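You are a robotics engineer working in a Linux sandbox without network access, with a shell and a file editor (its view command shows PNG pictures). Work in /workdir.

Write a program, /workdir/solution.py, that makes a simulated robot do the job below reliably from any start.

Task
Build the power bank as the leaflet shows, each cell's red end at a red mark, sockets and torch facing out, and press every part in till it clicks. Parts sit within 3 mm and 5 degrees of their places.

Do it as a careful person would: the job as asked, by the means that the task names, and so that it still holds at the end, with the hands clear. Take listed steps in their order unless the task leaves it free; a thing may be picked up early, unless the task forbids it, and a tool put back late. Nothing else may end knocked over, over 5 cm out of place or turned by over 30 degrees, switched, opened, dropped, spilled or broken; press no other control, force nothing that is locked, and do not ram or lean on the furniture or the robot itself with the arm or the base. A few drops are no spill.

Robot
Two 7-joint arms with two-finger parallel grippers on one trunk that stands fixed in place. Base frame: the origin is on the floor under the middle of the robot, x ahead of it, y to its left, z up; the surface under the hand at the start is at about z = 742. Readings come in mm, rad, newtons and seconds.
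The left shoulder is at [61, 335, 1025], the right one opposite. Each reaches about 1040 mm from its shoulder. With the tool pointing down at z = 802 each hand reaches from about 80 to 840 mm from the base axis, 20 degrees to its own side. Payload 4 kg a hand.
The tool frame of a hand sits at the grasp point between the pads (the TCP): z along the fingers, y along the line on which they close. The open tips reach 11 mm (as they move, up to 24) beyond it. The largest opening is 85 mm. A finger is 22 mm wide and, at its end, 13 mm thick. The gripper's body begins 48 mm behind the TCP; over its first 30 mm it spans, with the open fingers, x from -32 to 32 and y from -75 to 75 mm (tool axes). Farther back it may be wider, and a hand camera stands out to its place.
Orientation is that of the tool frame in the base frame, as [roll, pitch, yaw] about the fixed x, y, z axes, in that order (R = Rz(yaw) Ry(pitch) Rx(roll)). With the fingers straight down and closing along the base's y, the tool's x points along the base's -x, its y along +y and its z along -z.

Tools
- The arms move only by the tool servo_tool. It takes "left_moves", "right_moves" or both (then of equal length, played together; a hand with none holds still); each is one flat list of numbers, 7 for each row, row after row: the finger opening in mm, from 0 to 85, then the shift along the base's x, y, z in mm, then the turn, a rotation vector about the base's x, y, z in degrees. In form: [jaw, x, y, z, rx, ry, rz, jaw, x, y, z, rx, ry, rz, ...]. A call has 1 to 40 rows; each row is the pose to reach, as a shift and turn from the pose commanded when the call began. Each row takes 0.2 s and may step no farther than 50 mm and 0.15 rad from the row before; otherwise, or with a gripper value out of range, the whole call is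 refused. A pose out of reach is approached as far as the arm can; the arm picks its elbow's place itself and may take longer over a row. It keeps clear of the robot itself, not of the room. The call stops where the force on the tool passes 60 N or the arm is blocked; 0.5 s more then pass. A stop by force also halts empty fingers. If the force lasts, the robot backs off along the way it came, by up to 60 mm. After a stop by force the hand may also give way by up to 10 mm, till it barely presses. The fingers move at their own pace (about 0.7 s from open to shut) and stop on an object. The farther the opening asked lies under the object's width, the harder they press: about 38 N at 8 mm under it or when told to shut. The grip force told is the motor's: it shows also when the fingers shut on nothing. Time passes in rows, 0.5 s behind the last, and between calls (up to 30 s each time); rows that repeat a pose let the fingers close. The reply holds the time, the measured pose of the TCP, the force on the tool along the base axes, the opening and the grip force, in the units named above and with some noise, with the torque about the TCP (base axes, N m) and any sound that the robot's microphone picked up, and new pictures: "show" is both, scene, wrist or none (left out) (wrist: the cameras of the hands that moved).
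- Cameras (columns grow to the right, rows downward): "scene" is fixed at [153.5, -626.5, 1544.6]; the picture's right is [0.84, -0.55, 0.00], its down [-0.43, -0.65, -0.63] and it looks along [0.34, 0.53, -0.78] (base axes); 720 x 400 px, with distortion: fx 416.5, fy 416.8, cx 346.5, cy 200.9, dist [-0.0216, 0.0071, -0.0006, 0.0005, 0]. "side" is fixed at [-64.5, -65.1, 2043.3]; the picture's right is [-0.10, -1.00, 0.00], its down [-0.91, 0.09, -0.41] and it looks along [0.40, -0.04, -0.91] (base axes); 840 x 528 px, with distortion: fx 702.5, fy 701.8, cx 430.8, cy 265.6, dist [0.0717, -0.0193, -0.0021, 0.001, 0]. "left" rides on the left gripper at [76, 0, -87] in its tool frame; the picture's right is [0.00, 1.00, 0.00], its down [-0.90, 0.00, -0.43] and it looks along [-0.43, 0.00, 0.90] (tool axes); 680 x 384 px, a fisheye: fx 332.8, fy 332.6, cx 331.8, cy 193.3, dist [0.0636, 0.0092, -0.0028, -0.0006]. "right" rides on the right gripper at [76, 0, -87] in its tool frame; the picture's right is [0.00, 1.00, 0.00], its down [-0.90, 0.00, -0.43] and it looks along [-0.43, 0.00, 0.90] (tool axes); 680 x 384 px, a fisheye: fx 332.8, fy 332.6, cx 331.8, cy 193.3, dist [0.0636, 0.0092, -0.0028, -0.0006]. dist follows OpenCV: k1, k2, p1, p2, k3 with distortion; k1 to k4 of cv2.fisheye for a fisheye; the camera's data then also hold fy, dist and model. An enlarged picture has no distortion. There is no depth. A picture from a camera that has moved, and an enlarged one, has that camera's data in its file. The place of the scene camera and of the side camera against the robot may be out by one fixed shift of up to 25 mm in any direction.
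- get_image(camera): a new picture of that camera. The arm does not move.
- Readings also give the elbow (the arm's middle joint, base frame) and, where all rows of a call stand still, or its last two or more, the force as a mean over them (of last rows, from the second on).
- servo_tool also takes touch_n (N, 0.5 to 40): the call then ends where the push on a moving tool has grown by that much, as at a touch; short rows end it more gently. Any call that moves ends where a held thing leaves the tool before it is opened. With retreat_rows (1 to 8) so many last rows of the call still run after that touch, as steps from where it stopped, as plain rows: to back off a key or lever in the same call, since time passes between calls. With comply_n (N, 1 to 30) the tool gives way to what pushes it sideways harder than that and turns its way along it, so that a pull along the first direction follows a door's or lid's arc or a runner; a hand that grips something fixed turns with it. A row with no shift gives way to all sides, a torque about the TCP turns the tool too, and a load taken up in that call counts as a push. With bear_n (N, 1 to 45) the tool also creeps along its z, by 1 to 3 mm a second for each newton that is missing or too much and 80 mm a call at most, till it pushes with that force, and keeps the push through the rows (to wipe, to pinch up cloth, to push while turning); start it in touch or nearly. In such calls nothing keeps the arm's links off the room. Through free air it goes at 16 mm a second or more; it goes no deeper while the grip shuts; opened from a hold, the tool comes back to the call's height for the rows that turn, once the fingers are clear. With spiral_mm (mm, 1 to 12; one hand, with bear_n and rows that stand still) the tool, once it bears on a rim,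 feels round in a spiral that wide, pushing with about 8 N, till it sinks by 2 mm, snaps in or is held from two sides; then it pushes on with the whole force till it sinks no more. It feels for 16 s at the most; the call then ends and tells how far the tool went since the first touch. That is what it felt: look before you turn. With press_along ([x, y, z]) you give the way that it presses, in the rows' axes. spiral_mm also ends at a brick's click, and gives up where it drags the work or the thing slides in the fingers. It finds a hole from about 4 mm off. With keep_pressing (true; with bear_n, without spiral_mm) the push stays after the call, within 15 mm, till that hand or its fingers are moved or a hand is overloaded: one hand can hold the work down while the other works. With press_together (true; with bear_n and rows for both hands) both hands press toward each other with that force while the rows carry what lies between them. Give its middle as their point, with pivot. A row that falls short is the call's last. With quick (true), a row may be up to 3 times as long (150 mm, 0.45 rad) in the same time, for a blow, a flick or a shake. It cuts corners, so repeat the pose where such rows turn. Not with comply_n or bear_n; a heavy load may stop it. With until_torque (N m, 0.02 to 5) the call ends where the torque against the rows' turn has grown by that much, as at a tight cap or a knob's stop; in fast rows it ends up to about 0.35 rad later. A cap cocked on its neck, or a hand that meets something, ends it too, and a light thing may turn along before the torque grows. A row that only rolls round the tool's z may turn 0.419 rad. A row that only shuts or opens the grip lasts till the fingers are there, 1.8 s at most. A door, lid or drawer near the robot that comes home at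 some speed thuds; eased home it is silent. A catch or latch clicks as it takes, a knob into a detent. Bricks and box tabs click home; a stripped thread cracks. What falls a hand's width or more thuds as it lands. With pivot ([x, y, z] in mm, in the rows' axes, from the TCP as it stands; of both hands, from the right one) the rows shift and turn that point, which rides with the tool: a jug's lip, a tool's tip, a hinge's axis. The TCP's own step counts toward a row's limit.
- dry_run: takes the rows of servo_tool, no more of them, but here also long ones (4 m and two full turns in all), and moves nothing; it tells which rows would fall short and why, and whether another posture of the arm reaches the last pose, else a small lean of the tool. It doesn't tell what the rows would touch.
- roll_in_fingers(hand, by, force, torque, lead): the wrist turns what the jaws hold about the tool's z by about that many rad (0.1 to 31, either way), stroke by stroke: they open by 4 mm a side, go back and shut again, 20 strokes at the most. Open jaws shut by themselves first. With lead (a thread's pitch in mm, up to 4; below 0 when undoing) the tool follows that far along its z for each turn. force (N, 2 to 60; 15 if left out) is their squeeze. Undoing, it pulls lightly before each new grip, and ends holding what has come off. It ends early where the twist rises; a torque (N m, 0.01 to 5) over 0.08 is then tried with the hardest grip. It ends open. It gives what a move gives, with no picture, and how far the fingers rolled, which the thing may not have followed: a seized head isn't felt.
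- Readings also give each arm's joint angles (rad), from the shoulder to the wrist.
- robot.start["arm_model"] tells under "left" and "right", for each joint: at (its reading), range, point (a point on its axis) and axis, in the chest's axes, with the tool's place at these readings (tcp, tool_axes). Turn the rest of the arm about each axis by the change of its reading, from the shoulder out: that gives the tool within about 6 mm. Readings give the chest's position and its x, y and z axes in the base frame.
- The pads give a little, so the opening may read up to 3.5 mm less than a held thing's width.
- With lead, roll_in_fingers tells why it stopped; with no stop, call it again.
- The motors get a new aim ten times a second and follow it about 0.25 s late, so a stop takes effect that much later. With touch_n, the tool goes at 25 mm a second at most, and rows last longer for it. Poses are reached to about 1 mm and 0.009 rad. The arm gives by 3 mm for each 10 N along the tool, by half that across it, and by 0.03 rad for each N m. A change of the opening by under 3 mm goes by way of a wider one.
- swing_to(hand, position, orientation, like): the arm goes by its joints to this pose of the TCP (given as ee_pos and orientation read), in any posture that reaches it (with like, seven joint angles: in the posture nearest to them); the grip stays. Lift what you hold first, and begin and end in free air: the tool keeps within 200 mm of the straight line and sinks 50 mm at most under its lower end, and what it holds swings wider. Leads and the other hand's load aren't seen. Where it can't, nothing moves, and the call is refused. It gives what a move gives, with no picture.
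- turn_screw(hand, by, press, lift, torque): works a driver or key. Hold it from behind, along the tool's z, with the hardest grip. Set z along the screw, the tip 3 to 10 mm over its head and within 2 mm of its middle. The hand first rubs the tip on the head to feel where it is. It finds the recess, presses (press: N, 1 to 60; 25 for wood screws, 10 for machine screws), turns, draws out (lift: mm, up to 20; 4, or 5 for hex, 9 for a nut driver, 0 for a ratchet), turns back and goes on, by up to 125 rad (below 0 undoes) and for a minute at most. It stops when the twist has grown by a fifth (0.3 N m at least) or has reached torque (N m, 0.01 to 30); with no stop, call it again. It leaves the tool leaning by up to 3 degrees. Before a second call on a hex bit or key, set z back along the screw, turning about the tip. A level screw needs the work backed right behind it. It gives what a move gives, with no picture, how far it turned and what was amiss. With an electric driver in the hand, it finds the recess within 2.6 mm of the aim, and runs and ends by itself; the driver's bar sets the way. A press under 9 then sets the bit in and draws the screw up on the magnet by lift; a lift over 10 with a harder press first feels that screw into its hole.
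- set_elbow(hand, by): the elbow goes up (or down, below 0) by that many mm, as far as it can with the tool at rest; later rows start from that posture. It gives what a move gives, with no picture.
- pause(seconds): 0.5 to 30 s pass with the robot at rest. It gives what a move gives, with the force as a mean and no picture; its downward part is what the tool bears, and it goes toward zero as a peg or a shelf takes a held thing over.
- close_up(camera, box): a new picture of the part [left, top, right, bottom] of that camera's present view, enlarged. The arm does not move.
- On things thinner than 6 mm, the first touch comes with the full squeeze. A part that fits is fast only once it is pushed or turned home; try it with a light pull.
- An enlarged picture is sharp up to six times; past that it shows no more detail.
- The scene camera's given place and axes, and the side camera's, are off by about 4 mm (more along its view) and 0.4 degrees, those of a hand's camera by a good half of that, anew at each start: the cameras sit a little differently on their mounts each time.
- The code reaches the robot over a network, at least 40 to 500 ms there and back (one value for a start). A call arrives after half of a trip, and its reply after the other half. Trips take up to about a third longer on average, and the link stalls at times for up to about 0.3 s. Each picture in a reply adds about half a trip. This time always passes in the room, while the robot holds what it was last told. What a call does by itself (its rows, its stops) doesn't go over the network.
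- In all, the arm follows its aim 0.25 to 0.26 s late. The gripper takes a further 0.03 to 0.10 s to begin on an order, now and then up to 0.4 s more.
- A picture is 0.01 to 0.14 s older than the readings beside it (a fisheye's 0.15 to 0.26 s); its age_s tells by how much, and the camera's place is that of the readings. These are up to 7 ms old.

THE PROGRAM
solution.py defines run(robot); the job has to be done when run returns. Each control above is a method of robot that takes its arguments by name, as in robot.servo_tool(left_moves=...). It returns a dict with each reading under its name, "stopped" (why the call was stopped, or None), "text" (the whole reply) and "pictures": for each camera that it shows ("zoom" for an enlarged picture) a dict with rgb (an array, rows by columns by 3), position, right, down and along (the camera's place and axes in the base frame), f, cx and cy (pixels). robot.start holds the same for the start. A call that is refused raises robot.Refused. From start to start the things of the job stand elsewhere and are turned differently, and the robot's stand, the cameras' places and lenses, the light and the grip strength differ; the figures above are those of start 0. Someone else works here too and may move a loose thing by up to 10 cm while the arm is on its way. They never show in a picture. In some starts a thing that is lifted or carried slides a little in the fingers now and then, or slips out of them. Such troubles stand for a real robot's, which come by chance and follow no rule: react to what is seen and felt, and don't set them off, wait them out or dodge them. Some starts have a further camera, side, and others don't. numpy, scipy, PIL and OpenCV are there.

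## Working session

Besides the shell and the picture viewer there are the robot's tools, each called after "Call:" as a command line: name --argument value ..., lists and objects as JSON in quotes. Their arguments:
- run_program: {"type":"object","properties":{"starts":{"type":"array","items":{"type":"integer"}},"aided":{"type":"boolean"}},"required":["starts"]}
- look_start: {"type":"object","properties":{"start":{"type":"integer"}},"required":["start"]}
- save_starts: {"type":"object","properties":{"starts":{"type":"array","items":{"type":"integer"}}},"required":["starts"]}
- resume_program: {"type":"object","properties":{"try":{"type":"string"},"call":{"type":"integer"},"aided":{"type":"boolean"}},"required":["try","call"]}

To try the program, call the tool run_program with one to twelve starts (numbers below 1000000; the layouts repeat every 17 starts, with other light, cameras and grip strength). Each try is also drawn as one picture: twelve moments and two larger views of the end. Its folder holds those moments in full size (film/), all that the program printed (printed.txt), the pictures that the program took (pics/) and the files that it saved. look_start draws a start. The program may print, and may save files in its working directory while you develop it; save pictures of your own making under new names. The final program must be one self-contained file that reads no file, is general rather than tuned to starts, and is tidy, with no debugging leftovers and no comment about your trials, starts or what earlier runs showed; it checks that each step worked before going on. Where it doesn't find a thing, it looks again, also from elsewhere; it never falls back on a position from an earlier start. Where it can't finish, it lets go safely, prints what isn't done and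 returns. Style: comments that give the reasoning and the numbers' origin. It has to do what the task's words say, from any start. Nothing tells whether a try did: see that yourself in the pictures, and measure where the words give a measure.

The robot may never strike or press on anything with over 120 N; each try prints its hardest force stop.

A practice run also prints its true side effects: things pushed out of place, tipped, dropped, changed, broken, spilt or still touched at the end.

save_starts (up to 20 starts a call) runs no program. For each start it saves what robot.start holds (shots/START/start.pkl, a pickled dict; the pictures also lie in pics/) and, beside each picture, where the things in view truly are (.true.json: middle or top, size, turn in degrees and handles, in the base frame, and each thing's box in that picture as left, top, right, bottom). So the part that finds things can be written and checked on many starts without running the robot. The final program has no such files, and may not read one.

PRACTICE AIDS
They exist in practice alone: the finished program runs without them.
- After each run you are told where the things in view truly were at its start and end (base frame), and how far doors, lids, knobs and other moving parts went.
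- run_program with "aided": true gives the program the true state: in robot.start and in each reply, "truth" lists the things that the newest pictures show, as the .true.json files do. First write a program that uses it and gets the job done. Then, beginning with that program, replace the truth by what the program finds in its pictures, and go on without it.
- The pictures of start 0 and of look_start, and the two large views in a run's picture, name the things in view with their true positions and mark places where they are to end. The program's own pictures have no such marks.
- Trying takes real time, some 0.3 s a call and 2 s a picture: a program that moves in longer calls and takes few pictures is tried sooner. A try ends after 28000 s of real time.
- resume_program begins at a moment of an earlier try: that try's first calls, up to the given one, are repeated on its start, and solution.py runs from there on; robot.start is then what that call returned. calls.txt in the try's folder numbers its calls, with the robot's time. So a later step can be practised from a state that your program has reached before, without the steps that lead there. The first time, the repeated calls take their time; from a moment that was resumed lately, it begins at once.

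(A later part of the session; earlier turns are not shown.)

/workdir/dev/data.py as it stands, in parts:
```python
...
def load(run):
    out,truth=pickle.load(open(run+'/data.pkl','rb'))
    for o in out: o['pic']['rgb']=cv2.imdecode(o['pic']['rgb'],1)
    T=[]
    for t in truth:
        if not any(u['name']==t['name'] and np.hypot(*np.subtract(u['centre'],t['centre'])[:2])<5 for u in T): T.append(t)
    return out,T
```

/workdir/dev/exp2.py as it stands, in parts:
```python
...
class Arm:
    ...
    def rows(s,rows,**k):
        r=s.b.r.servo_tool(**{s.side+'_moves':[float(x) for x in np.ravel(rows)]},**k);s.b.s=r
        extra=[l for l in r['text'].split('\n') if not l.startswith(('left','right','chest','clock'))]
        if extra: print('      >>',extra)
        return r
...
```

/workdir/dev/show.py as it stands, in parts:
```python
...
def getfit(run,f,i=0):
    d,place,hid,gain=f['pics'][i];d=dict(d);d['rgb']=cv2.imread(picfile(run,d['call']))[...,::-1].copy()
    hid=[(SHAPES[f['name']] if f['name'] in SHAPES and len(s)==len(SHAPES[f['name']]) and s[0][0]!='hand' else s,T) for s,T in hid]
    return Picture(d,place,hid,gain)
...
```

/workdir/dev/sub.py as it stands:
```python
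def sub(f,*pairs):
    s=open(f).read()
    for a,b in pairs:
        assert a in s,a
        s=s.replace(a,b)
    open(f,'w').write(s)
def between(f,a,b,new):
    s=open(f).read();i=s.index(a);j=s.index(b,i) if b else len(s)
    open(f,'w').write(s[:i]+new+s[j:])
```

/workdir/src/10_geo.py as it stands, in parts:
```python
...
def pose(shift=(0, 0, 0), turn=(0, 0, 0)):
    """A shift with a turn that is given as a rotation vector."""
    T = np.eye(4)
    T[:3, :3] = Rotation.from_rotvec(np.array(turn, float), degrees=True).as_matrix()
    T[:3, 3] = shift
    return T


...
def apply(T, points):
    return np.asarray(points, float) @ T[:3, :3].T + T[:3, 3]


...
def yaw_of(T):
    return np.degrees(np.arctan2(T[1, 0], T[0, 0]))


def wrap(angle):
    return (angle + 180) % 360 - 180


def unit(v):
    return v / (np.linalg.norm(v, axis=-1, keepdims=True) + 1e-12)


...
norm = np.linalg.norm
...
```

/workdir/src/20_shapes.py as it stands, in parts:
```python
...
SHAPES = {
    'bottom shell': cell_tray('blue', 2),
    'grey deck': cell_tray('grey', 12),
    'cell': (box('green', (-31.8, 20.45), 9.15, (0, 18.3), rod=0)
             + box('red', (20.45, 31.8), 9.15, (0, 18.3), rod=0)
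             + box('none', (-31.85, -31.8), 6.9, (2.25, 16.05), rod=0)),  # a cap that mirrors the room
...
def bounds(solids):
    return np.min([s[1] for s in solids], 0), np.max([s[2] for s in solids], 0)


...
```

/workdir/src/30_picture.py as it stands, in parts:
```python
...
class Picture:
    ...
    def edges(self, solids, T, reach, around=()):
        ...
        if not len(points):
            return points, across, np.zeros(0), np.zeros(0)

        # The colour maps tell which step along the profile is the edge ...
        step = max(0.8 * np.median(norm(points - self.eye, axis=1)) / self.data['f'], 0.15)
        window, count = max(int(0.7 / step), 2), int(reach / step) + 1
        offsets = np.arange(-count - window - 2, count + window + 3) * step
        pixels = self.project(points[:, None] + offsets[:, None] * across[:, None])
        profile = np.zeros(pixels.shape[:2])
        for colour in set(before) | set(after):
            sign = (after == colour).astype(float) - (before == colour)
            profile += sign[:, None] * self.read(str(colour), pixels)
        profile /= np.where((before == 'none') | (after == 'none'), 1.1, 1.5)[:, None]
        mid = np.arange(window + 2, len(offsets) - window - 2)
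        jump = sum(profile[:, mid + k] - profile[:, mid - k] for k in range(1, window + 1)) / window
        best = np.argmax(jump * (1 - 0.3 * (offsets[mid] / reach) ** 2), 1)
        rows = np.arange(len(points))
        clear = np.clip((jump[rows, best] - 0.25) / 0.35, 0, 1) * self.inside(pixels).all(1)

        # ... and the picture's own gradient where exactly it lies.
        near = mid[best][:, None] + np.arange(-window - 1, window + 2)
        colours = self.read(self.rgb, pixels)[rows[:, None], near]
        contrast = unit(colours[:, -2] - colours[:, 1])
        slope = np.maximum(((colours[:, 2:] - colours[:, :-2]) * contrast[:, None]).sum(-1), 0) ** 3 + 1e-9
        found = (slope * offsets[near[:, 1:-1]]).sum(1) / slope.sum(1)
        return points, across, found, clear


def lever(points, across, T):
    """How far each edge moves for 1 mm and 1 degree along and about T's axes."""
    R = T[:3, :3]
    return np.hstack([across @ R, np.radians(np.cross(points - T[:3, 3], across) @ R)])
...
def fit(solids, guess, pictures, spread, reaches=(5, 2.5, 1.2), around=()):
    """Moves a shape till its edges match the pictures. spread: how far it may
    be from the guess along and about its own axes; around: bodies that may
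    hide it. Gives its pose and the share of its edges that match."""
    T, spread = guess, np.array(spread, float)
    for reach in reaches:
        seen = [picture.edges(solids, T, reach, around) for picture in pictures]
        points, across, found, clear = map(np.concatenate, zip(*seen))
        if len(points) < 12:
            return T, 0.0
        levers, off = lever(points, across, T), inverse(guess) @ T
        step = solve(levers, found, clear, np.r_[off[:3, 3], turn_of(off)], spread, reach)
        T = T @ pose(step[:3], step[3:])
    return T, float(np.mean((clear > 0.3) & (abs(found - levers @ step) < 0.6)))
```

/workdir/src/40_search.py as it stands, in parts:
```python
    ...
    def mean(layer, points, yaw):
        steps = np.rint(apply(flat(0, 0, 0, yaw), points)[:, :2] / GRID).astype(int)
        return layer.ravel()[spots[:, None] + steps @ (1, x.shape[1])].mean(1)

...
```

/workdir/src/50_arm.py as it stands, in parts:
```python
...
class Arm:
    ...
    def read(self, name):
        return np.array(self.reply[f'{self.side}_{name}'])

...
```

```bash
cd /workdir; cat > dev/depth.py <<'E'
"""depth of the fingertips past the cell's axis at each grip (truth), and the fit's error"""
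import sys;sys.path[:0]=['/workdir/dev']
from show import *
for run in sorted(sum([glob.glob('/workdir/runs/'+a) for a in sys.argv[1:]],[])):
    log,F=pickle.load(open(run+'/log.pkl','rb'));out=[]
    for f in F:
        if f['name']=='cell' and len(f['pics'])==2:
            c=f['pics'][0][0]['call'];tr=[t for t in log[c-1][2]['truth'] if t['name']=='green cell']
            t=min(tr,key=lambda t:norm(np.array(t['centre'])-f['T'][:3,3]))
            for i in range(c,min(c+20,len(log))):
                n,k,r=log[i]
                if n!='servo_tool': continue
                s='left' if 'left_moves' in k else 'right';m=np.reshape(k[s+'_moves'],(-1,7))
                if len(m)==2 and abs(m).max()<1e-6:
                    R=Rotation.from_euler('xyz',r[s+'_orientation']).as_matrix();d=(np.array(t['centre'])-r[s+'_ee_pos'])@R
                    slip=any('left the tool' in str(q[2].get('stopped')) for q in log[i:i+4])
                    e=f['T'][2,3]+9.15-t['centre'][2]
                    out.append(f"{24.1-d[2]:.1f}"+('*' if slip else '')+(f'(c{c} e{e:.1f} m{f["m"]:.2f})' if abs(e+1)>2 else ''));break
    print(run[-3:],' '.join(out))
E
python3 dev/depth.py '01[67]*'
```

```text
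rt0 5.4 4.5 3.2 2.2(c269 e1.2 m0.81) 2.2 7.5(c371 e-3.8 m0.83) 4.9 4.4
105 7.4(c142 e-3.5 m1.00) 2.9 2.0(c197 e1.0 m0.85) 3.6 1.7 3.5* 4.9* 4.3 12.0 12.1 3.0 5.5* 2.6
120 4.8 3.9 5.4 6.5 4.9 6.2 4.3 5.1
121 3.6 4.3 4.1 4.4 4.1 3.5 4.6 6.5
123 4.2 4.5 4.9 4.6 3.2 8.6(c319 e-4.9 m0.77) 0.3 4.5 5.1
124 3.7 4.6 3.9 5.2 6.9(c278 e-3.5 m0.83) 5.1 3.4 2.3
125 3.4 5.3 4.0 5.0 4.6 5.8 4.2 3.6
126 5.6 3.1 3.7 3.7 2.9 4.5 3.3 6.3
127 3.9 2.1(c161 e1.5 m0.83) 3.6 8.8(c217 e-6.2 m0.76) 5.1 4.9 6.4(c322 e-3.2 m0.75) 5.1(c353 e-3.8 m0.79)
128 5.1 3.7* 4.4 3.4 4.1 3.0 3.0* 10.9 10.9 4.3 4.1 4.0
129 3.6 3.2 2.8 4.9 4.2 1.9 3.3 3.8 3.8
130 3.7 3.2 4.1 2.0 4.2 1.9 4.1 3.4
131 5.3 6.2 7.1(c217 e-3.2 m0.88) 6.3 5.0 11.9 4.9 4.9 4.3
132 6.8 2.8 5.1 5.8 4.3 4.4 4.0
```

```bash
cd /workdir; python3 dev/show.py 017_start127 217.0 322.0 353.0 161.0 017_start123 319.0 017_start124 278.0; grep -hE "fit cell.*pic \[(21[0-9]|32[0-9]|319)" runs/017_start127/trace.txt | cut -c1-140 | head -8
```

```text
[212 394]    fit cell m0.92 [242.83  11.7  744.95] y-100.8 t0.1 d [-0.35 -0.03  0.05] [-0.    0.11 -0.11] pic [211]
[215 401]    fit cell m0.89 [377.07 421.53 732.84] y-7.0 t2.3 d [-1.9   1.12 -0.88] [0.01 0.48 0.52] pic [214]
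[218 404]    fit cell m0.86 [376.51 421.72 734.11] y-7.0 t2.0 d [-0.62  0.13  1.25] [-0.   -0.22  0.02] pic [217]
[218 404]    fit cell m0.76 [376.13 421.69 733.63] y-7.1 t2.4 d [-0.36 -0.08 -0.49] [ 0.    0.35 -0.11] pic [217, 214]
[320 573]    fit cell m0.83 [546.75 410.26 736.71] y54.4 t0.8 d [ 1.54  1.08 -2.  ] [-0.   -2.03  0.01] pic [319]
[323 576]    fit cell m0.81 [547.29 410.91 736.63] y54.2 t0.4 d [ 0.84 -0.05 -0.09] [-0.    0.41 -0.22] pic [322]
[323 576]    fit cell m0.75 [546.48 409.9  737.66] y54.5 t1.1 d [-1.28  0.07  1.03] [0.   1.46 0.35] pic [322, 319]
```

View /workdir/tmp/a.png

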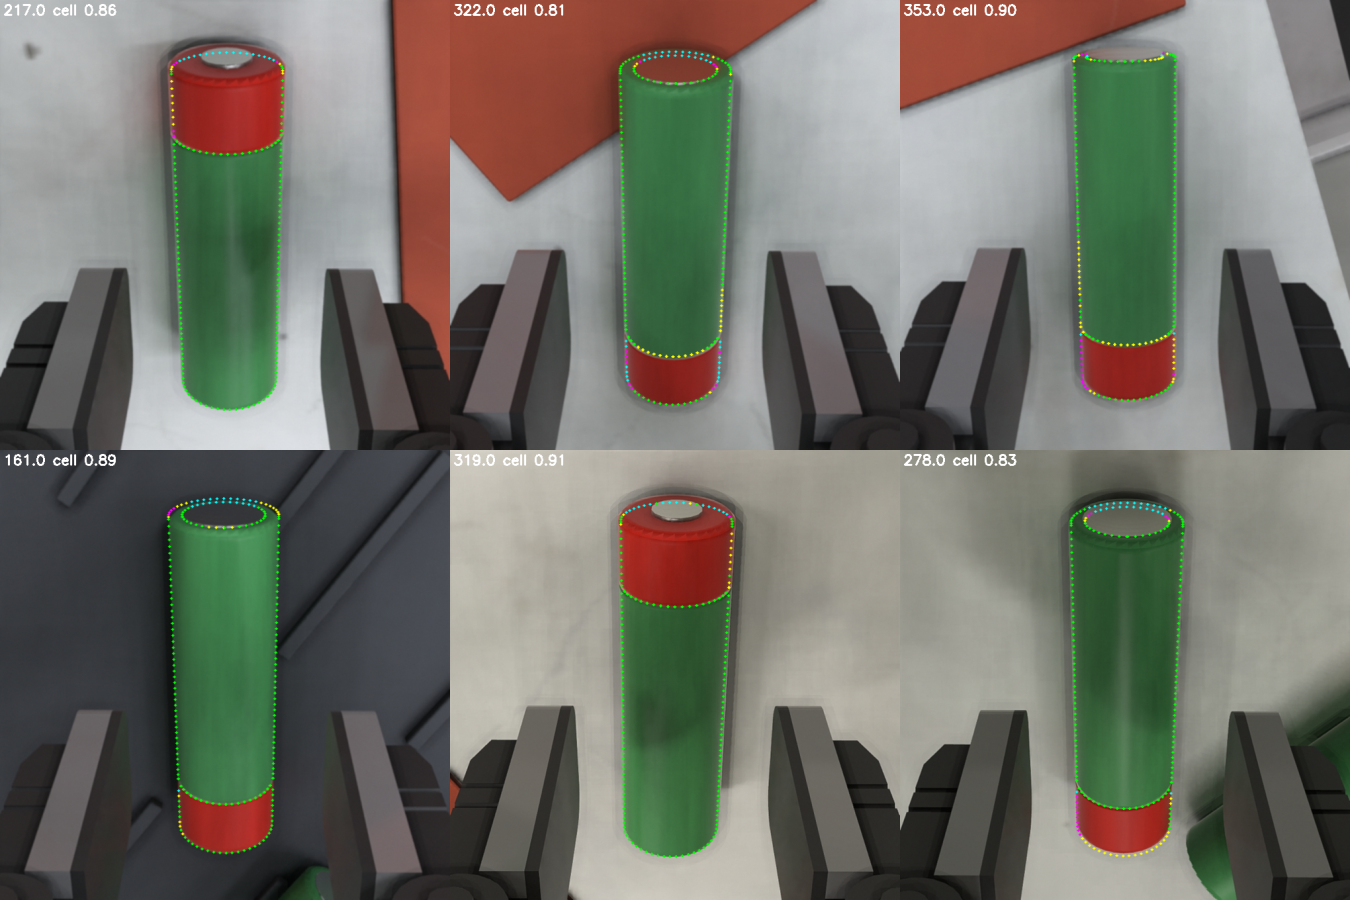

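```bash
cd /workdir; grep -n "fit stack" runs/017_start132/trace.txt | tail -22 | cut -c1-140 | head -12; echo; awk '/===== socket/,0' runs/017_start121/trace.txt | grep -vE "fit|recover|pick" | head -24 | cut -c1-170; echo; grep -E "plan|TROUBLE|feel 4" runs/017_start128/trace.txt | sed -n 18,42p | cut -c1-150
```

```text
94:[157 319]    fit stack m0.82 [325.24 -34.79 741.88] y9.4 t0.0 d [-0.33 -0.08  0.28] [ 0.   -0.   -0.02] pic [156]
106:[171 347]    fit stack m0.75 [326.12 -34.58 741.76] y9.4 t0.0 d [0.9  0.06 0.16] [-0.    0.   -0.04] pic [170]
119:[185 373]    fit stack m0.80 [325.66 -34.55 741.95] y9.4 t0.0 d [-0.45  0.11  0.35] [-0.   -0.   -0.02] pic [184]
132:[198 400]    fit stack m0.99 [325.03 -34.31 741.83] y9.4 t0.0 d [-0.58  0.33  0.23] [ 0. -0. -0.] pic [197]
147:[214 431]    fit stack m0.97 [324.49 -34.55 741.92] y9.3 t0.0 d [-0.57 -0.15  0.32] [ 0.   -0.01 -0.02] pic [213]
160:[229 462]    fit stack m0.71 [323.98 -34.81 741.66] y9.5 t0.0 d [-0.55 -0.18  0.06] [ 0.   -0.    0.12] pic [228]
174:[248 497]    fit stack m0.91 [325.99 -36.82 741.66] y7.6 t0.0 d [ 1.66 -2.31  0.06] [ 0.   -0.01 -1.88] pic [247]
188:[264 536]    fit stack m0.87 [325.47 -36.96 741.21] y7.4 t0.0 d [-0.54 -0.07 -0.39] [ 0.   -0.   -0.15] pic [263]
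199:[275 554]    fit stack m0.98 [326.31 -36.99 741.87] y7.6 t0.0 d [ 0.84 -0.14  0.27] [-0.   -0.    0.13] pic [274]
213:[291 590]    fit stack m0.97 [326.83 -37.34 741.69] y7.5 t0.0 d [ 0.46 -0.42  0.09] [ 0.    0.   -0.02] pic [290]
226:[304 614]    fit stack m0.93 [327.06 -37.69 741.76] y7.6 t0.0 d [ 0.19 -0.37  0.16] [ 0.   -0.    0.07] pic [303]
240:[322 655]    fit stack m0.50 [325.55 -37.41 741.7 ] y7.5 t0.0 d [-1.47  0.47  0.1 ] [ 0.   -0.   -0.06] pic [321]

[479 876] ===== socket block (-59, 0, 48) due 0
[479 876]   plan 39.8 right [(90, 4), ('right', 0)]  open 24 [404.41 -76.53 740.65] y17.4 t0.4 tool [-0.13  0.34 71.1 ]
[483 882]    HEARD pop
[483 882] TROUBLE in go the right arm did not reach its goal
[484 884]    HEARD snap
[489 889]   plan 45.0 right [(90, 0), ('right', 180)]  open 24 [402.8  -75.4  740.52] y17.3 t0.3 tool [ -0.13   0.24 250.18]
[492 900]    tidy 2 [ 15.  34. -31. 104.  22.  49.  50.] [ 25.  31. -17. 105.  12.  46.  60.] [ 286. -279. 1378.]
[495 904]    HEARD pop
[495 904] TROUBLE in go the right arm did not reach its goal
[496 905]    HEARD pop
[499 909]   plan 44.7 left [(90, 4), ('left', 0)]  open 24 [404.96 -74.75 740.49] y17.1 t0.3 tool [ -0.07   0.26 157.07]
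[505 930] TROUBLE in go the left arm did not reach its goal
[509 936]   plan 49.0 left [(0, 0), ('left', 180)] interim open 42 [402.91 -75.42 740.4 ] y17.3 t0.2 tool [ -0.01   0.17 247.33]
[513 944]    HEARD snap
[513 944] TROUBLE in go the left arm did not reach its goal
[517 949]   plan 51.9 left [(90, np.int64(-4)), ('left', 0)]  open 24 [404.42 -75.79 740.64] y17.0 t0.2 tool [ -0.01   0.22 156.75]
[521 958]    HEARD snap
[521 958] TROUBLE in go the left arm did not reach its goal
[527 964]   plan 57.8 right [(90, 0), ('right', 0)]  open 24 [403.21 -75.05 740.54] y17.1 t0.2 tool [ 0.07  0.18 70.14]
[532 981]    HEARD pop
[532 981] TROUBLE in go the right arm did not reach its goal
[533 982]    HEARD snap
[536 986]   plan 58.9 right [(90, 4), ('right', 180)]  open 24 [403.02 -75.29 740.37] y17.2 t0.2 tool [  0.13   0.14 250.68]
[540 998]    HEARD pop

[308 563]   plan 6.6 left [(0, 0), ('left', 0)]  open 30 [591.28 231.36 740.37] y168.7 t0.9 tool [ -0.8   -4.01 179.75]
[315 576]    feel 4 free tool-goal [-0.31 -0.17 -0.13] z 772.1 F [ 0.6  1.3 -0.2]
[318 582] TROUBLE in go the part slipped out of the fingers
[324 589]   plan 8.1 left [(0, 16), ('left', 180)]  open 30 [369.18 193.26 744.1 ] y-86.4 t0.1 tool [ -0.09  -0.01 115.68]
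[333 606]    feel 4 touch tool-goal [ 0.55  1.47 12.06] z 787.4 F [0.1 0.2 1.5]
[333 606] TROUBLE in pick the fingers met something beside the cell
[337 612]   plan 16.6 left [(0, np.int64(-16)), ('left', 180)]  open 30 [392.2  167.49 744.  ] y-90.1 t0.4 tool [ -0.36   0.   118.47]
[344 621]    feel 4 touch tool-goal [ 0.58 -0.27 12.63] z 787.9 F [-0.6 -0.4  0.1]
[344 621] TROUBLE in pick the fingers met something beside the cell
[348 627]   plan 21.7 left [(0, 16), ('left', 0)]  open 30 [370.86 190.6  745.72] y-87.3 t1.6 tool [ -1.63  -0.08 293.69]
[355 643]    feel 4 touch tool-goal [-0.55  0.25 12.02] z 787.7 F [0.  1.1 1.8]
[355 643] TROUBLE in pick the fingers met something beside the cell
[359 649]   plan 20.5 right [(0, np.int64(-16)), ('right', 0)]  open 30 [391.3  167.06 744.92] y-89.9 t1.0 tool [ -0.96  -0.   214.11]
[368 670]    feel 4 touch tool-goal [ 0.39 -0.37 13.33] z 787.9 F [0.1 0.  0.3]
[368 670] TROUBLE in pick the fingers met something beside the cell
[372 676]   plan 21.9 right [(90, 0), ('right', 180)] interim open 76 [391.17 167.19 744.08] y-89.1 t1.5 tool [ -1.46  -0.02 123.95]
[380 691]    feel 4 free tool-goal [-0.23 -0.31 -0.09] z 768.2 F [-0.7  0.6 -0.2]
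[386 703]   plan 0.0 right [(0, 0), ('right', 0)]  open 30 [449.4   92.16 740.47] y-89.6 t0.1 tool [ -0.09  -0.   222.79]
[393 717]    feel 4 free tool-goal [ 0.14 -0.54  0.44] z 770.9 F [-0.1 -1.   0.2]
[412 748]   plan 10.0 left [(0, 0), ('left', 180)]  open 30 [370.12 191.66 745.44] y-87.2 t0.5 tool [  0.55   0.03 118.04]
[421 775]    feel 4 free tool-goal [-0.46 -0.19 -0.29] z 774.6 F [ 0.3 -0.6  1.3]
[439 805]   plan 46.7 left [(90, 0), ('left', 0)] interim open 76 [313.61  -5.63 746.47] y-71.0 t1.1 tool [-1.06 -0.36 71.98]
[443 813] TROUBLE in pick the cell is not where it was
[457 839]   plan 0.2 left [(0, 0), ('left', 180)]  open 30 [538.43 174.66 739.35] y-166.2 t0.4 tool [-0.09  0.38 32.12]
[466 862]    feel 4 free tool-goal [ 0.19  0.69 -0.28] z 771.2 F [-0.6 -0.3  0. ]
```

```bash
cd /workdir; python3 dev/show.py 017_start132 321 228 170 325; grep -n "fit display" runs/017_start130/trace.txt | head; grep stock runs/017_start130/trace.txt | cut -c1-500; sed -n '240,256p' runs/017_start132/trace.txt | cut -c1-140
```

```text
39:[73 161]    fit display m0.56 [ 353.49 -427.51  740.36] y-67.5 t0.3 d [-1.32 -2.19 -1.34] [ 0.14 -0.29  2.49] pic [72]
40:[73 161]    fit display m0.43 [ 357.13 -426.12  740.7 ] y112.5 t0.3 d [ 1.38 -1.71 -1.  ] [-0.08  0.27  2.48] pic [72]
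403:[525 985]    fit display m0.56 [ 353.82 -427.85  740.36] y-67.6 t0.3 d [-0.89 -1.99 -1.34] [ 0.15 -0.3   2.43] pic [524]
404:[525 985]    fit display m0.43 [ 357.47 -426.45  740.69] y112.4 t0.3 d [ 0.95 -1.91 -1.01] [-0.08  0.27  2.41] pic [524]
405:[555 1032]    fit display m0.54 [ 353.55 -427.31  740.23] y-67.6 t0.3 d [-0.8  -0.19 -1.47] [ 0.03 -0.26  2.41] pic [554]
406:[555 1032]    fit display m0.43 [ 357.15 -425.92  740.55] y112.4 t0.2 d [ 0.88 -3.67 -1.15] [-0.02  0.23  2.4 ] pic [554]
407:[583 1078]    fit display m0.56 [ 354.08 -427.68  740.54] y-67.4 t0.4 d [-0.67 -0.9  -1.16] [ 0.24 -0.32  2.57] pic [582]
408:[583 1078]    fit display m0.43 [ 357.74 -426.26  740.76] y112.6 t0.3 d [ 0.76 -3.02 -0.94] [-0.13  0.3   2.58] pic [582]
413:[629 1151]    fit display m0.56 [ 353.81 -427.77  740.27] y-67.5 t0.4 d [-0.97 -1.98 -1.43] [ 0.16 -0.31  2.46] pic [628]
414:[629 1151]    fit display m0.43 [ 357.45 -426.37  740.61] y112.4 t0.3 d [ 1.03 -1.92 -1.09] [-0.09  0.28  2.44] pic [628]
[119 247] stock 670.0 [('grey deck', 510, -10, 741), ('white deck', 618, -117, 741), ('board', 369, -116, 741), ('cell', 344, 164, 745), ('cell', 474, 177, 743), ('cell', 585, 122, 741), ('cell', 415, 189, 746), ('socket block', 655, 48, 741), ('button', 335, -258, 742), ('top shell', 458, -283, 742), ('torch', 376, -287, 741), ('cell', 627, 149, 738), ('cell', 495, 275, 747), ('cell', 427, 268, 745), ('cell', 354, 316, 745)]
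[322 655]    fit stack m0.50 [325.55 -37.41 741.7 ] y7.5 t0.0 d [-1.47  0.47  0.1 ] [ 0.   -0.   -0.06] pic [321]
[324 658] find_stack
[327 673]    tidy 1 [  68.   33.   53.   85.  -27.   75. -103.] [  47.   27.   16.   84.   -8.   70. -119.] [ 155.  119. 1373.]
[348 716]    go left [-2.   2.9 -2.8] [  8.  10.  29. 109.  -6.  62. -67.] F [ 0.1  0.8 -0.6]
[351 723]    go left [-1.2  3.4  0.6] [  42.   35.   18.   71.  -11.   76. -114.] F [-0.2  0.6 -0.7]
[364 744] TROUBLE in find_stack the bottom shell is not to be seen
[364 744] recover
[364 744] put_down
[365 749]    go left [-2.08  2.34 -1.  ] [ 20.  27.  13. 135. -20.  19. -84.] F [ 0.1  0.5 -0.7]
[366 752]    feel 3 touch tool-goal [-0.68  1.54  5.  ] z 773.7 F [-0.5  0.5  0.2]
[366 752] let_go
[367 754]    grip 26 26.0 F [ 0.3 -0.4 -0.8]
[372 761] pick
[372 761]   plan 0.0 left [(0, 0), ('left', 0)]  open 30 [396.54 279.38 744.87] y94.4 t1.0 tool [  1.02   0.08 104.82]
[375 772]    fit cell m0.88 [396.75 278.1  745.72] y94.6 t0.5 d [-1.28 -0.12  0.87] [-0.    1.57  0.22] pic [374]
[378 776]    fit cell m0.88 [396.46 277.73 745.76] y94.6 t0.4 d [-0.34  0.32  0.03] [-0.   -0.12  0.07] pic [377]
[378 776]    fit cell m0.89 [396.52 279.   744.2 ] y94.6 t0.7 d [ 1.28 -0.16 -1.55] [ 0.   -1.12 -0.04] pic [377, 374]
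```

View /workdir/tmp/a.png

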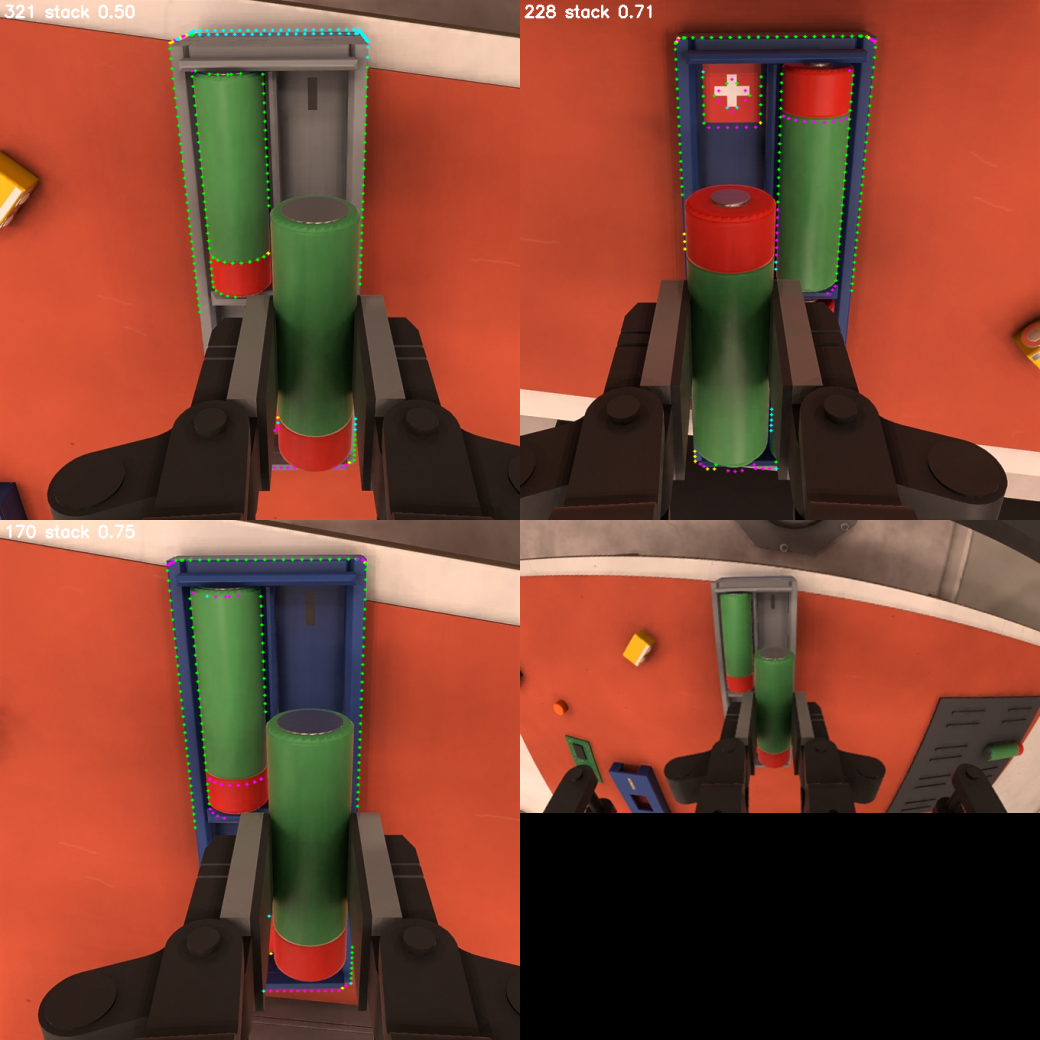

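```bash
cd /workdir; grep -c "pop" runs/017*/trace.txt | tr '\n' ' ' | sed 's/runs.017_start//g; s/.trace.txt//g'; echo; cat > dev/presses.py <<'E'
import re,glob,sys,collections,numpy as np
S=collections.defaultdict(list);D=collections.defaultdict(list)
for run in sorted(sum([glob.glob('/workdir/runs/'+a) for a in sys.argv[1:]],[])):
    L=open(run+'/trace.txt').read().split('\n');kind=None;ph=''
    for i,l in enumerate(L):
        if '=====' in l: kind=l.split('===== ')[1].split(' (')[0]
        m=re.match(r'\[\d+ \d+\] (\w+)$',l)
        if m: ph=m[1]
        if 'HEARD' in l and kind and 'snap' in l:
            n=L[i+1].split();S[kind].append(ph[:3]+':'+(n[3] if n[2]=='feel' else n[2]))
        if ph=='verify' and 'fit stack' in l:
            d=np.array(re.search(r'd \[([^]]*)\] \[([^]]*)\]',l).expand(r'\1 \2').split(),float);m=float(l.split(' m')[1][:4]);m2=float(L[i+1].split(' m')[1][:4])
            D[kind].append((abs(d[0]),abs(d[1]),abs(d[5]),m,m2))
np.set_printoptions(precision=2,suppress=True)
for k in S: v=np.array(D[k]);print(k,dict(collections.Counter(S[k])),'drift mean',v[:,:3].mean(0),'max',v[:,:3].max(0),'min m',v[:,3:].min(0))
E
python3 dev/presses.py '01[67]*'; grep -h -A12 "===== cell (-35.5, 11, 24.8)" runs/017_start120/trace.txt >/dev/null;  awk '/\] place/,/\] verify/' runs/017_start120/trace.txt | grep -E "feel|grip|HEARD" | head -24 | cut -c1-120
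```

```text
120:0 121:7 123:0 124:0 125:0 126:0 127:0 128:0 129:0 130:0 131:0 132:0 
cell {'pre:9': 90, 'pre:15': 13, 'pre:22': 6} drift mean [0.56 1.18 0.68] max [2.18 4.   2.51] min m [0.8  0.86]
grey deck {'pla:9': 14} drift mean [0.4  0.29 0.15] max [0.84 0.7  0.37] min m [0.95 0.94]
white deck {'pla:9': 12, 'pla:3': 1} drift mean [0.31 0.34 0.23] max [0.87 1.57 0.61] min m [0.86 0.86]
board {'pla:10': 3, 'pla:6': 6} drift mean [0.43 0.2  0.07] max [0.99 0.53 0.17] min m [0.89 0.93]
socket block {'pre:7': 2, 'pre:4': 6, 'rec:pick': 3, 'pic:TROUBLE': 2, 'pic:HEARD': 1} drift mean [0.18 0.15 0.04] max [0.34 0.5  0.08] min m [0.62 0.74]
torch {'pre:4': 8} drift mean [0.19 0.18 0.07] max [0.41 0.38 0.2 ] min m [0.78 0.61]
display {'pre:4': 6} drift mean [0.21 0.1  0.06] max [0.36 0.22 0.15] min m [0.82 0.86]
top shell {'pla:9': 6} drift mean [0.29 0.38 0.28] max [0.56 0.78 0.59] min m [0.83 0.88]
button {'pre:11': 6} drift mean [0.72 1.56 0.41] max [1.5  2.28 0.9 ] min m [0.83 1.  ]
[155 294]    feel 3 touch tool-goal [-0.19  0.15  4.24] z 779.1 F [ 0.4 -0.6 -0.4]
[156 295]    grip 25 25.3 F [0.3 0.  0.7]
[159 304]    HEARD snap
[159 304]    feel 9 touch tool-goal [-0.45 -0.15  8.8 ] z 787.0 F [-0.2  0.1  0.8]
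[183 337]    feel 3 touch tool-goal [ 0.51  0.18 10.24] z 785.8 F [0.5 1.4 0.6]
[184 338]    grip 26 25.1 F [0.4 0.1 0.2]
[189 349]    HEARD snap
[189 349]    feel 9 touch tool-goal [-0.56 -0.22  8.8 ] z 787.0 F [-0.6  0.8  0.3]
[211 385]    feel 3 touch tool-goal [0.16 0.68 5.22] z 778.5 F [ 0.2  0.4 -1.3]
[212 386]    grip 25 25.3 F [-0.6 -1.1  0.6]
[215 395]    HEARD snap
[215 395]    feel 9 touch tool-goal [ 1.21 -0.52  9.  ] z 787.2 F [0.2 0.9 0.7]
[243 434]    feel 3 touch tool-goal [ 0.4  -0.1  15.14] z 786.0 F [ 0.  -0.5  0. ]
[244 435]    grip 26 25.0 F [0.8 0.4 0.2]
[248 445]    HEARD snap
[248 445]    feel 9 touch tool-goal [ 0.39 -0.89  8.7 ] z 786.9 F [-1.5 -0.2  1. ]
[268 472]    feel 3 free tool-goal [0.16 0.98 0.82] z 788.9 F [ 0.2  0.  -0.7]
[270 477]    HEARD snap
[270 477]    feel 9 touch tool-goal [-0.04 -0.22  8.82] z 783.4 F [ 0.5 -0.8  1.3]
[271 478]    grip 58 58.6 F [ 0.5  0.6 -1.1]
[292 509]    feel 3 touch tool-goal [-0.51 -0.55 10.9 ] z 807.6 F [-0.1  0.4  1.4]
[293 510]    grip 25 25.0 F [ 0.3 -0.3  0.4]
[296 517]    feel 9 touch tool-goal [ 1.4  1.  16.6] z 816.9 F [-0.3  0.3  2.1]
[297 520]    feel 15 touch tool-goal [ 1.3  0.5 19.5] z 816.8 F [0.2 0.1 3.2]
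```

```bash
cd /workdir; python3 - <<'E'
import sys;sys.path[:0]=['dev']
from sub import *
sub('src/30_picture.py',
("""        profile = np.zeros(pixels.shape[:2])
        for colour in set(before) | set(after):
            sign = (after == colour).astype(float) - (before == colour)
            profile += sign[:, None] * self.read(str(colour), pixels)
        profile /= np.where((before == 'none') | (after == 'none'), 1.1, 1.5)[:, None]
        mid = np.arange(window + 2, len(offsets) - window - 2)
        jump = sum(profile[:, mid + k] - profile[:, mid - k] for k in range(1, window + 1)) / window
        best =""","""        mid = np.arange(window + 2, len(offsets) - window - 2)

        def both_sides(profile):
            return (sum(profile[:, mid + way * k] for k in range(1, window + 1)) / window for way in (-1, 1))

        jump, own = np.zeros((2, len(points), len(mid)))
        for colour in set(before) | set(after):
            behind, ahead = both_sides(self.read(str(colour), pixels))
            jump += ((after == colour).astype(float) - (before == colour))[:, None] * (ahead - behind)
            if colour != 'none':
                own += (before == colour)[:, None] * behind + (after == colour)[:, None] * ahead
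        # The background may have the part's own colour; then any contrast counts, though less.
        rgb = self.read(self.rgb, pixels)
        behind, ahead = both_sides(rgb)
        contrast = np.minimum(norm(ahead - behind, axis=-1) / (norm(ahead + behind, axis=-1) + 40) / 0.12, 1)
        outer = ((before == 'none') | (after == 'none'))[:, None]
        jump = np.where(outer, np.maximum(jump / 1.1, 0.5 * own * contrast), jump / 1.5)
        best ="""),
("""        colours = self.read(self.rgb, pixels)[rows[:, None], near]
        contrast = unit(colours[:, -2] - colours[:, 1])
        slope = np.maximum(((colours[:, 2:] - colours[:, :-2]) * contrast[:, None]).sum(-1), 0) ** 3 + 1e-9""",
"""        colours = rgb[rows[:, None], near]
        change = unit(colours[:, -2] - colours[:, 1])
        slope = np.maximum(((colours[:, 2:] - colours[:, :-2]) * change[:, None]).sum(-1), 0) ** 3 + 1e-9"""),
("""    return T, float(np.mean((clear > 0.3) & (abs(found - levers @ step) < 0.6)))""",
"""    # Long edges would still match after a shift along them, so those that fix
    # the one and the other level direction count equally.
    good, weights = (clear > 0.3) & (abs(found - levers @ step) < 0.6), levers[:, np.argsort(abs(T[2, :3]))[:2]] ** 2
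    return T, float(np.sqrt(np.prod(good @ weights / (weights.sum(0) + 1e-9))))"""))
E
cat > dev/evalfit.py <<'E'
import sys;sys.path[:0]=['/workdir/dev']
from show import *
from multiprocessing import Pool
def job(run):
    log,F=pickle.load(open(run+'/log.pkl','rb'));rng=np.random.default_rng(0);out=[]
    for f in F:
        if len(f['pics'])>1: continue
        d,place,hid,g=f['pics'][0];name=f['name'];sp=tuple(f['spread'])
        cat='seat' if f['around'] else ('held' if name not in('stack','bottom shell') else 'load') if len(hid)>1 else 'free'
        if rng.random()>(.25 if name=='cell' or (name in('stack','bottom shell') and cat=='free') else .7 if cat=='load' else 1): continue
        s=SHAPES.get(name,f['solids']);p=getfit(run,f)
        tr=[t for t in log[d['call']-1][2].get('truth') or [] if KIND.get(t['name'])==('bottom shell' if name=='stack' else name)]
        mid=np.mean(bounds(s),0)*(0,0,1)
        def ok(T):
            if name=='button': return norm((T-f['T'])[:2,3])<2 and f['m']>.55
            return any(norm((apply(T,mid)-t['centre'])[:2])<4 and abs(wrap(yaw_of(T)-t['yaw']))<5 for t in tr)
        for k,G in enumerate((f['guess'],f['T']@pose((13,0,0)),f['T']@pose((0,9,0)))):
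            if k and (not ok(f['T']) or rng.random()>.5): continue
            T,m=fit(s,G,[p],sp,(7,4,2,1.2) if cat=='free' else (5,2.5,1.2),around=f['around'])
            out.append((cat,name,ok(T),m,f['m'] if not k else np.nan,run[-12:],d['call'],k,norm((T-f['T'])[:2,3])))
    return out
if __name__=='__main__':
    R=sum(Pool(2).map(job,sorted(sum([glob.glob('/workdir/runs/'+a) for a in sys.argv[1:]],[]))),[]);pickle.dump(R,open('tmp/ev.pkl','wb'))
    for key in sorted({r[:2] for r in R}):
        g=sorted([r for r in R if r[:2]==key and r[2]],key=lambda r:r[3]);b=sorted([r for r in R if r[:2]==key and not r[2]],key=lambda r:-r[3])
        sh=lambda r:f"{r[3]:.2f}({r[5][-3:]}:{r[6]}{'+'*r[7]})"
        print(*key,len(g),'true low',*map(sh,g[:3]),f"med {np.median([r[3] for r in g]):.2f}",'| false',len(b),*map(sh,b[:3]))
E
time python3 dev/evalfit.py '01[67]*'
```

```text
free board 48 true low 0.24(127:52+) 0.84(125:425) 0.85(125:428) med 0.92 | false 137 0.93(125:50) 0.92(121:61) 0.56(121:61)
free bottom shell 43 true low 0.32(128:98++) 0.53(123:87++) 0.94(123:13) med 1.00 | false 40 1.00(rt0:19) 1.00(124:97) 0.99(125:91)
free button 67 true low 0.69(121:75+) 0.73(121:75) 0.73(121:75) med 1.00 | false 23 0.57(123:78++) 0.57(123:78+) 0.10(105:689++)
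free cell 79 true low 0.53(125:117++) 0.53(129:319++) 0.68(131:303+) med 0.84 | false 43 0.87(rt0:65) 0.85(123:319++) 0.85(123:319)
free display 52 true low 0.57(130:761) 0.58(130:582) 0.59(130:685) med 0.99 | false 77 0.84(124:83) 0.84(126:81) 0.84(131:59)
free grey deck 44 true low 0.97(131:269) 0.97(123:236) 0.98(131:272) med 1.00 | false 111 0.69(126:71) 0.64(130:41) 0.63(127:108)
free socket block 39 true low 0.69(120:85) 0.76(130:55) 0.79(121:538) med 0.99 | false 145 0.64(126:103) 0.62(132:73) 0.60(127:73)
free stack 56 true low 0.63(128:715) 0.68(126:660) 0.68(130:477++) med 0.95 | false 18 0.45(131:292+) 0.28(126:437++) 0.26(121:478+)
free top shell 29 true low 0.85(105:68+) 0.87(105:68) 0.88(132:58) med 0.99 | false 46 0.83(126:92) 0.82(123:65) 0.82(125:63)
free torch 39 true low 0.13(105:63++) 0.41(128:609) 0.65(128:603) med 0.97 | false 45 0.65(128:618) 0.64(128:68) 0.64(rt0:84)
free white deck 39 true low 0.72(128:43) 0.83(131:40) 0.83(131:40+) med 1.00 | false 48 0.93(121:40) 0.85(125:48) 0.73(129:46)
held board 10 true low 0.73(126:471) 0.77(129:454) 0.80(124:442) med 0.84 | false 10 0.29(121:465+) 0.27(105:540+) 0.25(128:545+)
held button 7 true low 0.60(105:701) 0.70(128:730) 0.70(105:723) med 0.72 | false 7 0.17(125:630++) 0.08(105:701+) 0.07(124:595+)
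held cell 33 true low 0.24(120:289+) 0.38(128:472+) 0.71(127:363) med 0.93 | false 23 0.34(128:400+) 0.29(127:279+) 0.28(132:292+)
held display 14 true low 0.69(rt0:661) 0.69(rt0:754) 0.71(rt0:614) med 0.75 | false 12 0.19(128:671+) 0.00(rt0:592+) 0.00(rt0:638+)
held grey deck 14 true low 0.97(130:250) 0.97(rt0:325) 0.98(131:281) med 1.00 | false 12 0.38(124:263+) 0.37(128:273+) 0.36(125:255+)
held socket block 8 true low 0.88(130:454) 0.98(126:498) 0.98(128:579) med 1.00 | false 10 0.42(125:475++) 0.41(124:468++) 0.40(105:567++)
held top shell 6 true low 0.84(105:672) 0.84(126:606) 0.90(124:570) med 0.92 | false 8 0.33(124:570+) 0.32(125:598+) 0.30(105:672+)
held torch 9 true low 0.53(128:633) 0.69(125:512++) 0.74(130:493) med 0.74 | false 7 0.52(126:539++) 0.34(130:493++) 0.21(124:498++)
held white deck 13 true low 0.94(rt0:465) 0.95(124:406) 0.95(129:429) med 0.97 | false 13 0.26(121:414++) 0.23(124:406+) 0.19(126:426+)
load bottom shell 6 true low 0.77(129:150) 0.87(130:130) 0.91(121:132) med 0.95 | false 0
load stack 125 true low 0.08(131:463++) 0.28(rt0:248++) 0.37(124:232++) med 0.93 | false 71 0.58(105:174+) 0.37(124:527+) 0.35(121:258++)
seat board 9 true low 0.92(126:482) 0.92(124:450) 0.93(rt0:511) med 0.93 | false 8 0.37(125:458+) 0.36(121:478+) 0.36(rt0:511+)
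seat button 7 true low 0.72(124:608++) 1.00(126:660) 1.00(124:608) med 1.00 | false 7 0.12(126:660++) 0.07(129:645++) 0.06(128:746+)
seat cell 41 true low 0.23(rt0:195++) 0.68(125:239++) 0.89(rt0:291) med 0.99 | false 23 0.28(128:192++) 0.25(123:420+) 0.25(rt0:419+)
seat display 6 true low 0.82(126:591) 0.83(105:652) 0.83(129:577) med 0.83 | false 8 0.43(125:579+) 0.42(129:577+) 0.41(105:652+)
seat grey deck 14 true low 0.97(rt0:336) 0.98(130:260) 0.99(123:270) med 1.00 | false 13 0.35(128:282+) 0.33(125:267+) 0.31(130:260+)
seat socket block 8 true low 0.74(130:477) 0.74(129:511) 0.78(rt0:545) med 0.79 | false 5 0.29(126:523++) 0.29(129:511++) 0.28(130:477++)
seat top shell 6 true low 0.63(124:579) 0.94(125:611) 0.94(129:602) med 0.94 | false 7 0.22(129:602+) 0.19(125:611+) 0.15(128:715++)
seat torch 8 true low 0.56(130:510) 0.65(rt0:578) 0.68(105:614) med 0.73 | false 7 0.39(105:614++) 0.37(rt0:578++) 0.28(124:513++)
seat white deck 13 true low 0.84(123:448) 0.90(131:476) 0.91(125:422) med 1.00 | false 14 0.20(128:509+) 0.19(120:408+) 0.19(123:448+)
real	9m14.913s
user	17m17.574s
sys	0m13.753s
```

```bash
cd /workdir; python3 dev/show.py 017_start130 761 510 017_start128 609 603 633 017_start121 40 75 017_start120 85 017_start128 715; grep -hE "pic \[(40|50|61)\]" runs/017_start12[15]/trace.txt | cut -c1-100
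```

```text
[41 107]    fit white deck m0.92 [599.76  31.3  740.66] y-88.9 t0.3 d [-2.82 -0.14 -0.64] [ 0.21  0.
[41 107]    fit white deck m0.71 [599.81  31.35 740.57] y91.1 t0.3 d [ 2.87  0.09 -0.73] [-0.21 -0.2
[51 118]    fit cell m0.99 [420.18  96.1  742.39] y-87.3 t0.4 d [ 0.39 -1.82  1.09] [ 0.   -0.44  2.
[51 118]    fit cell m0.34 [420.03 102.15 744.33] y92.7 t0.3 d [5.66 1.97 3.03] [ 0.   -0.28  2.72] 
[62 131]    fit board m0.94 [ 601.3  -193.21  739.62] y48.5 t0.4 d [ 2.98  0.79 -1.68] [-0.1  -0.42 
[62 131]    fit board m0.57 [ 601.28 -193.23  739.81] y-131.5 t0.3 d [-2.94 -0.8  -1.49] [-0.21  0.2
[51 124]    fit board m0.93 [376.83 155.92 739.22] y-101.4 t0.8 d [-2.01 -1.54 -2.48] [ 0.72  0.25 -
[51 124]    fit board m0.54 [376.68 156.2  738.89] y78.7 t1.1 d [ 2.25  1.74 -2.81] [-0.99 -0.36 -1.
[62 138]    fit grey deck m0.02 [451.    71.28 742.22] y1.5 t0.1 d [-1.    7.28  0.52] [0.04 0.02 1.
[62 138]    fit grey deck m0.01 [444.61  62.01 741.64] y169.5 t0.1 d [ 7.39  1.99 -0.06] [ -0.01  -0
```

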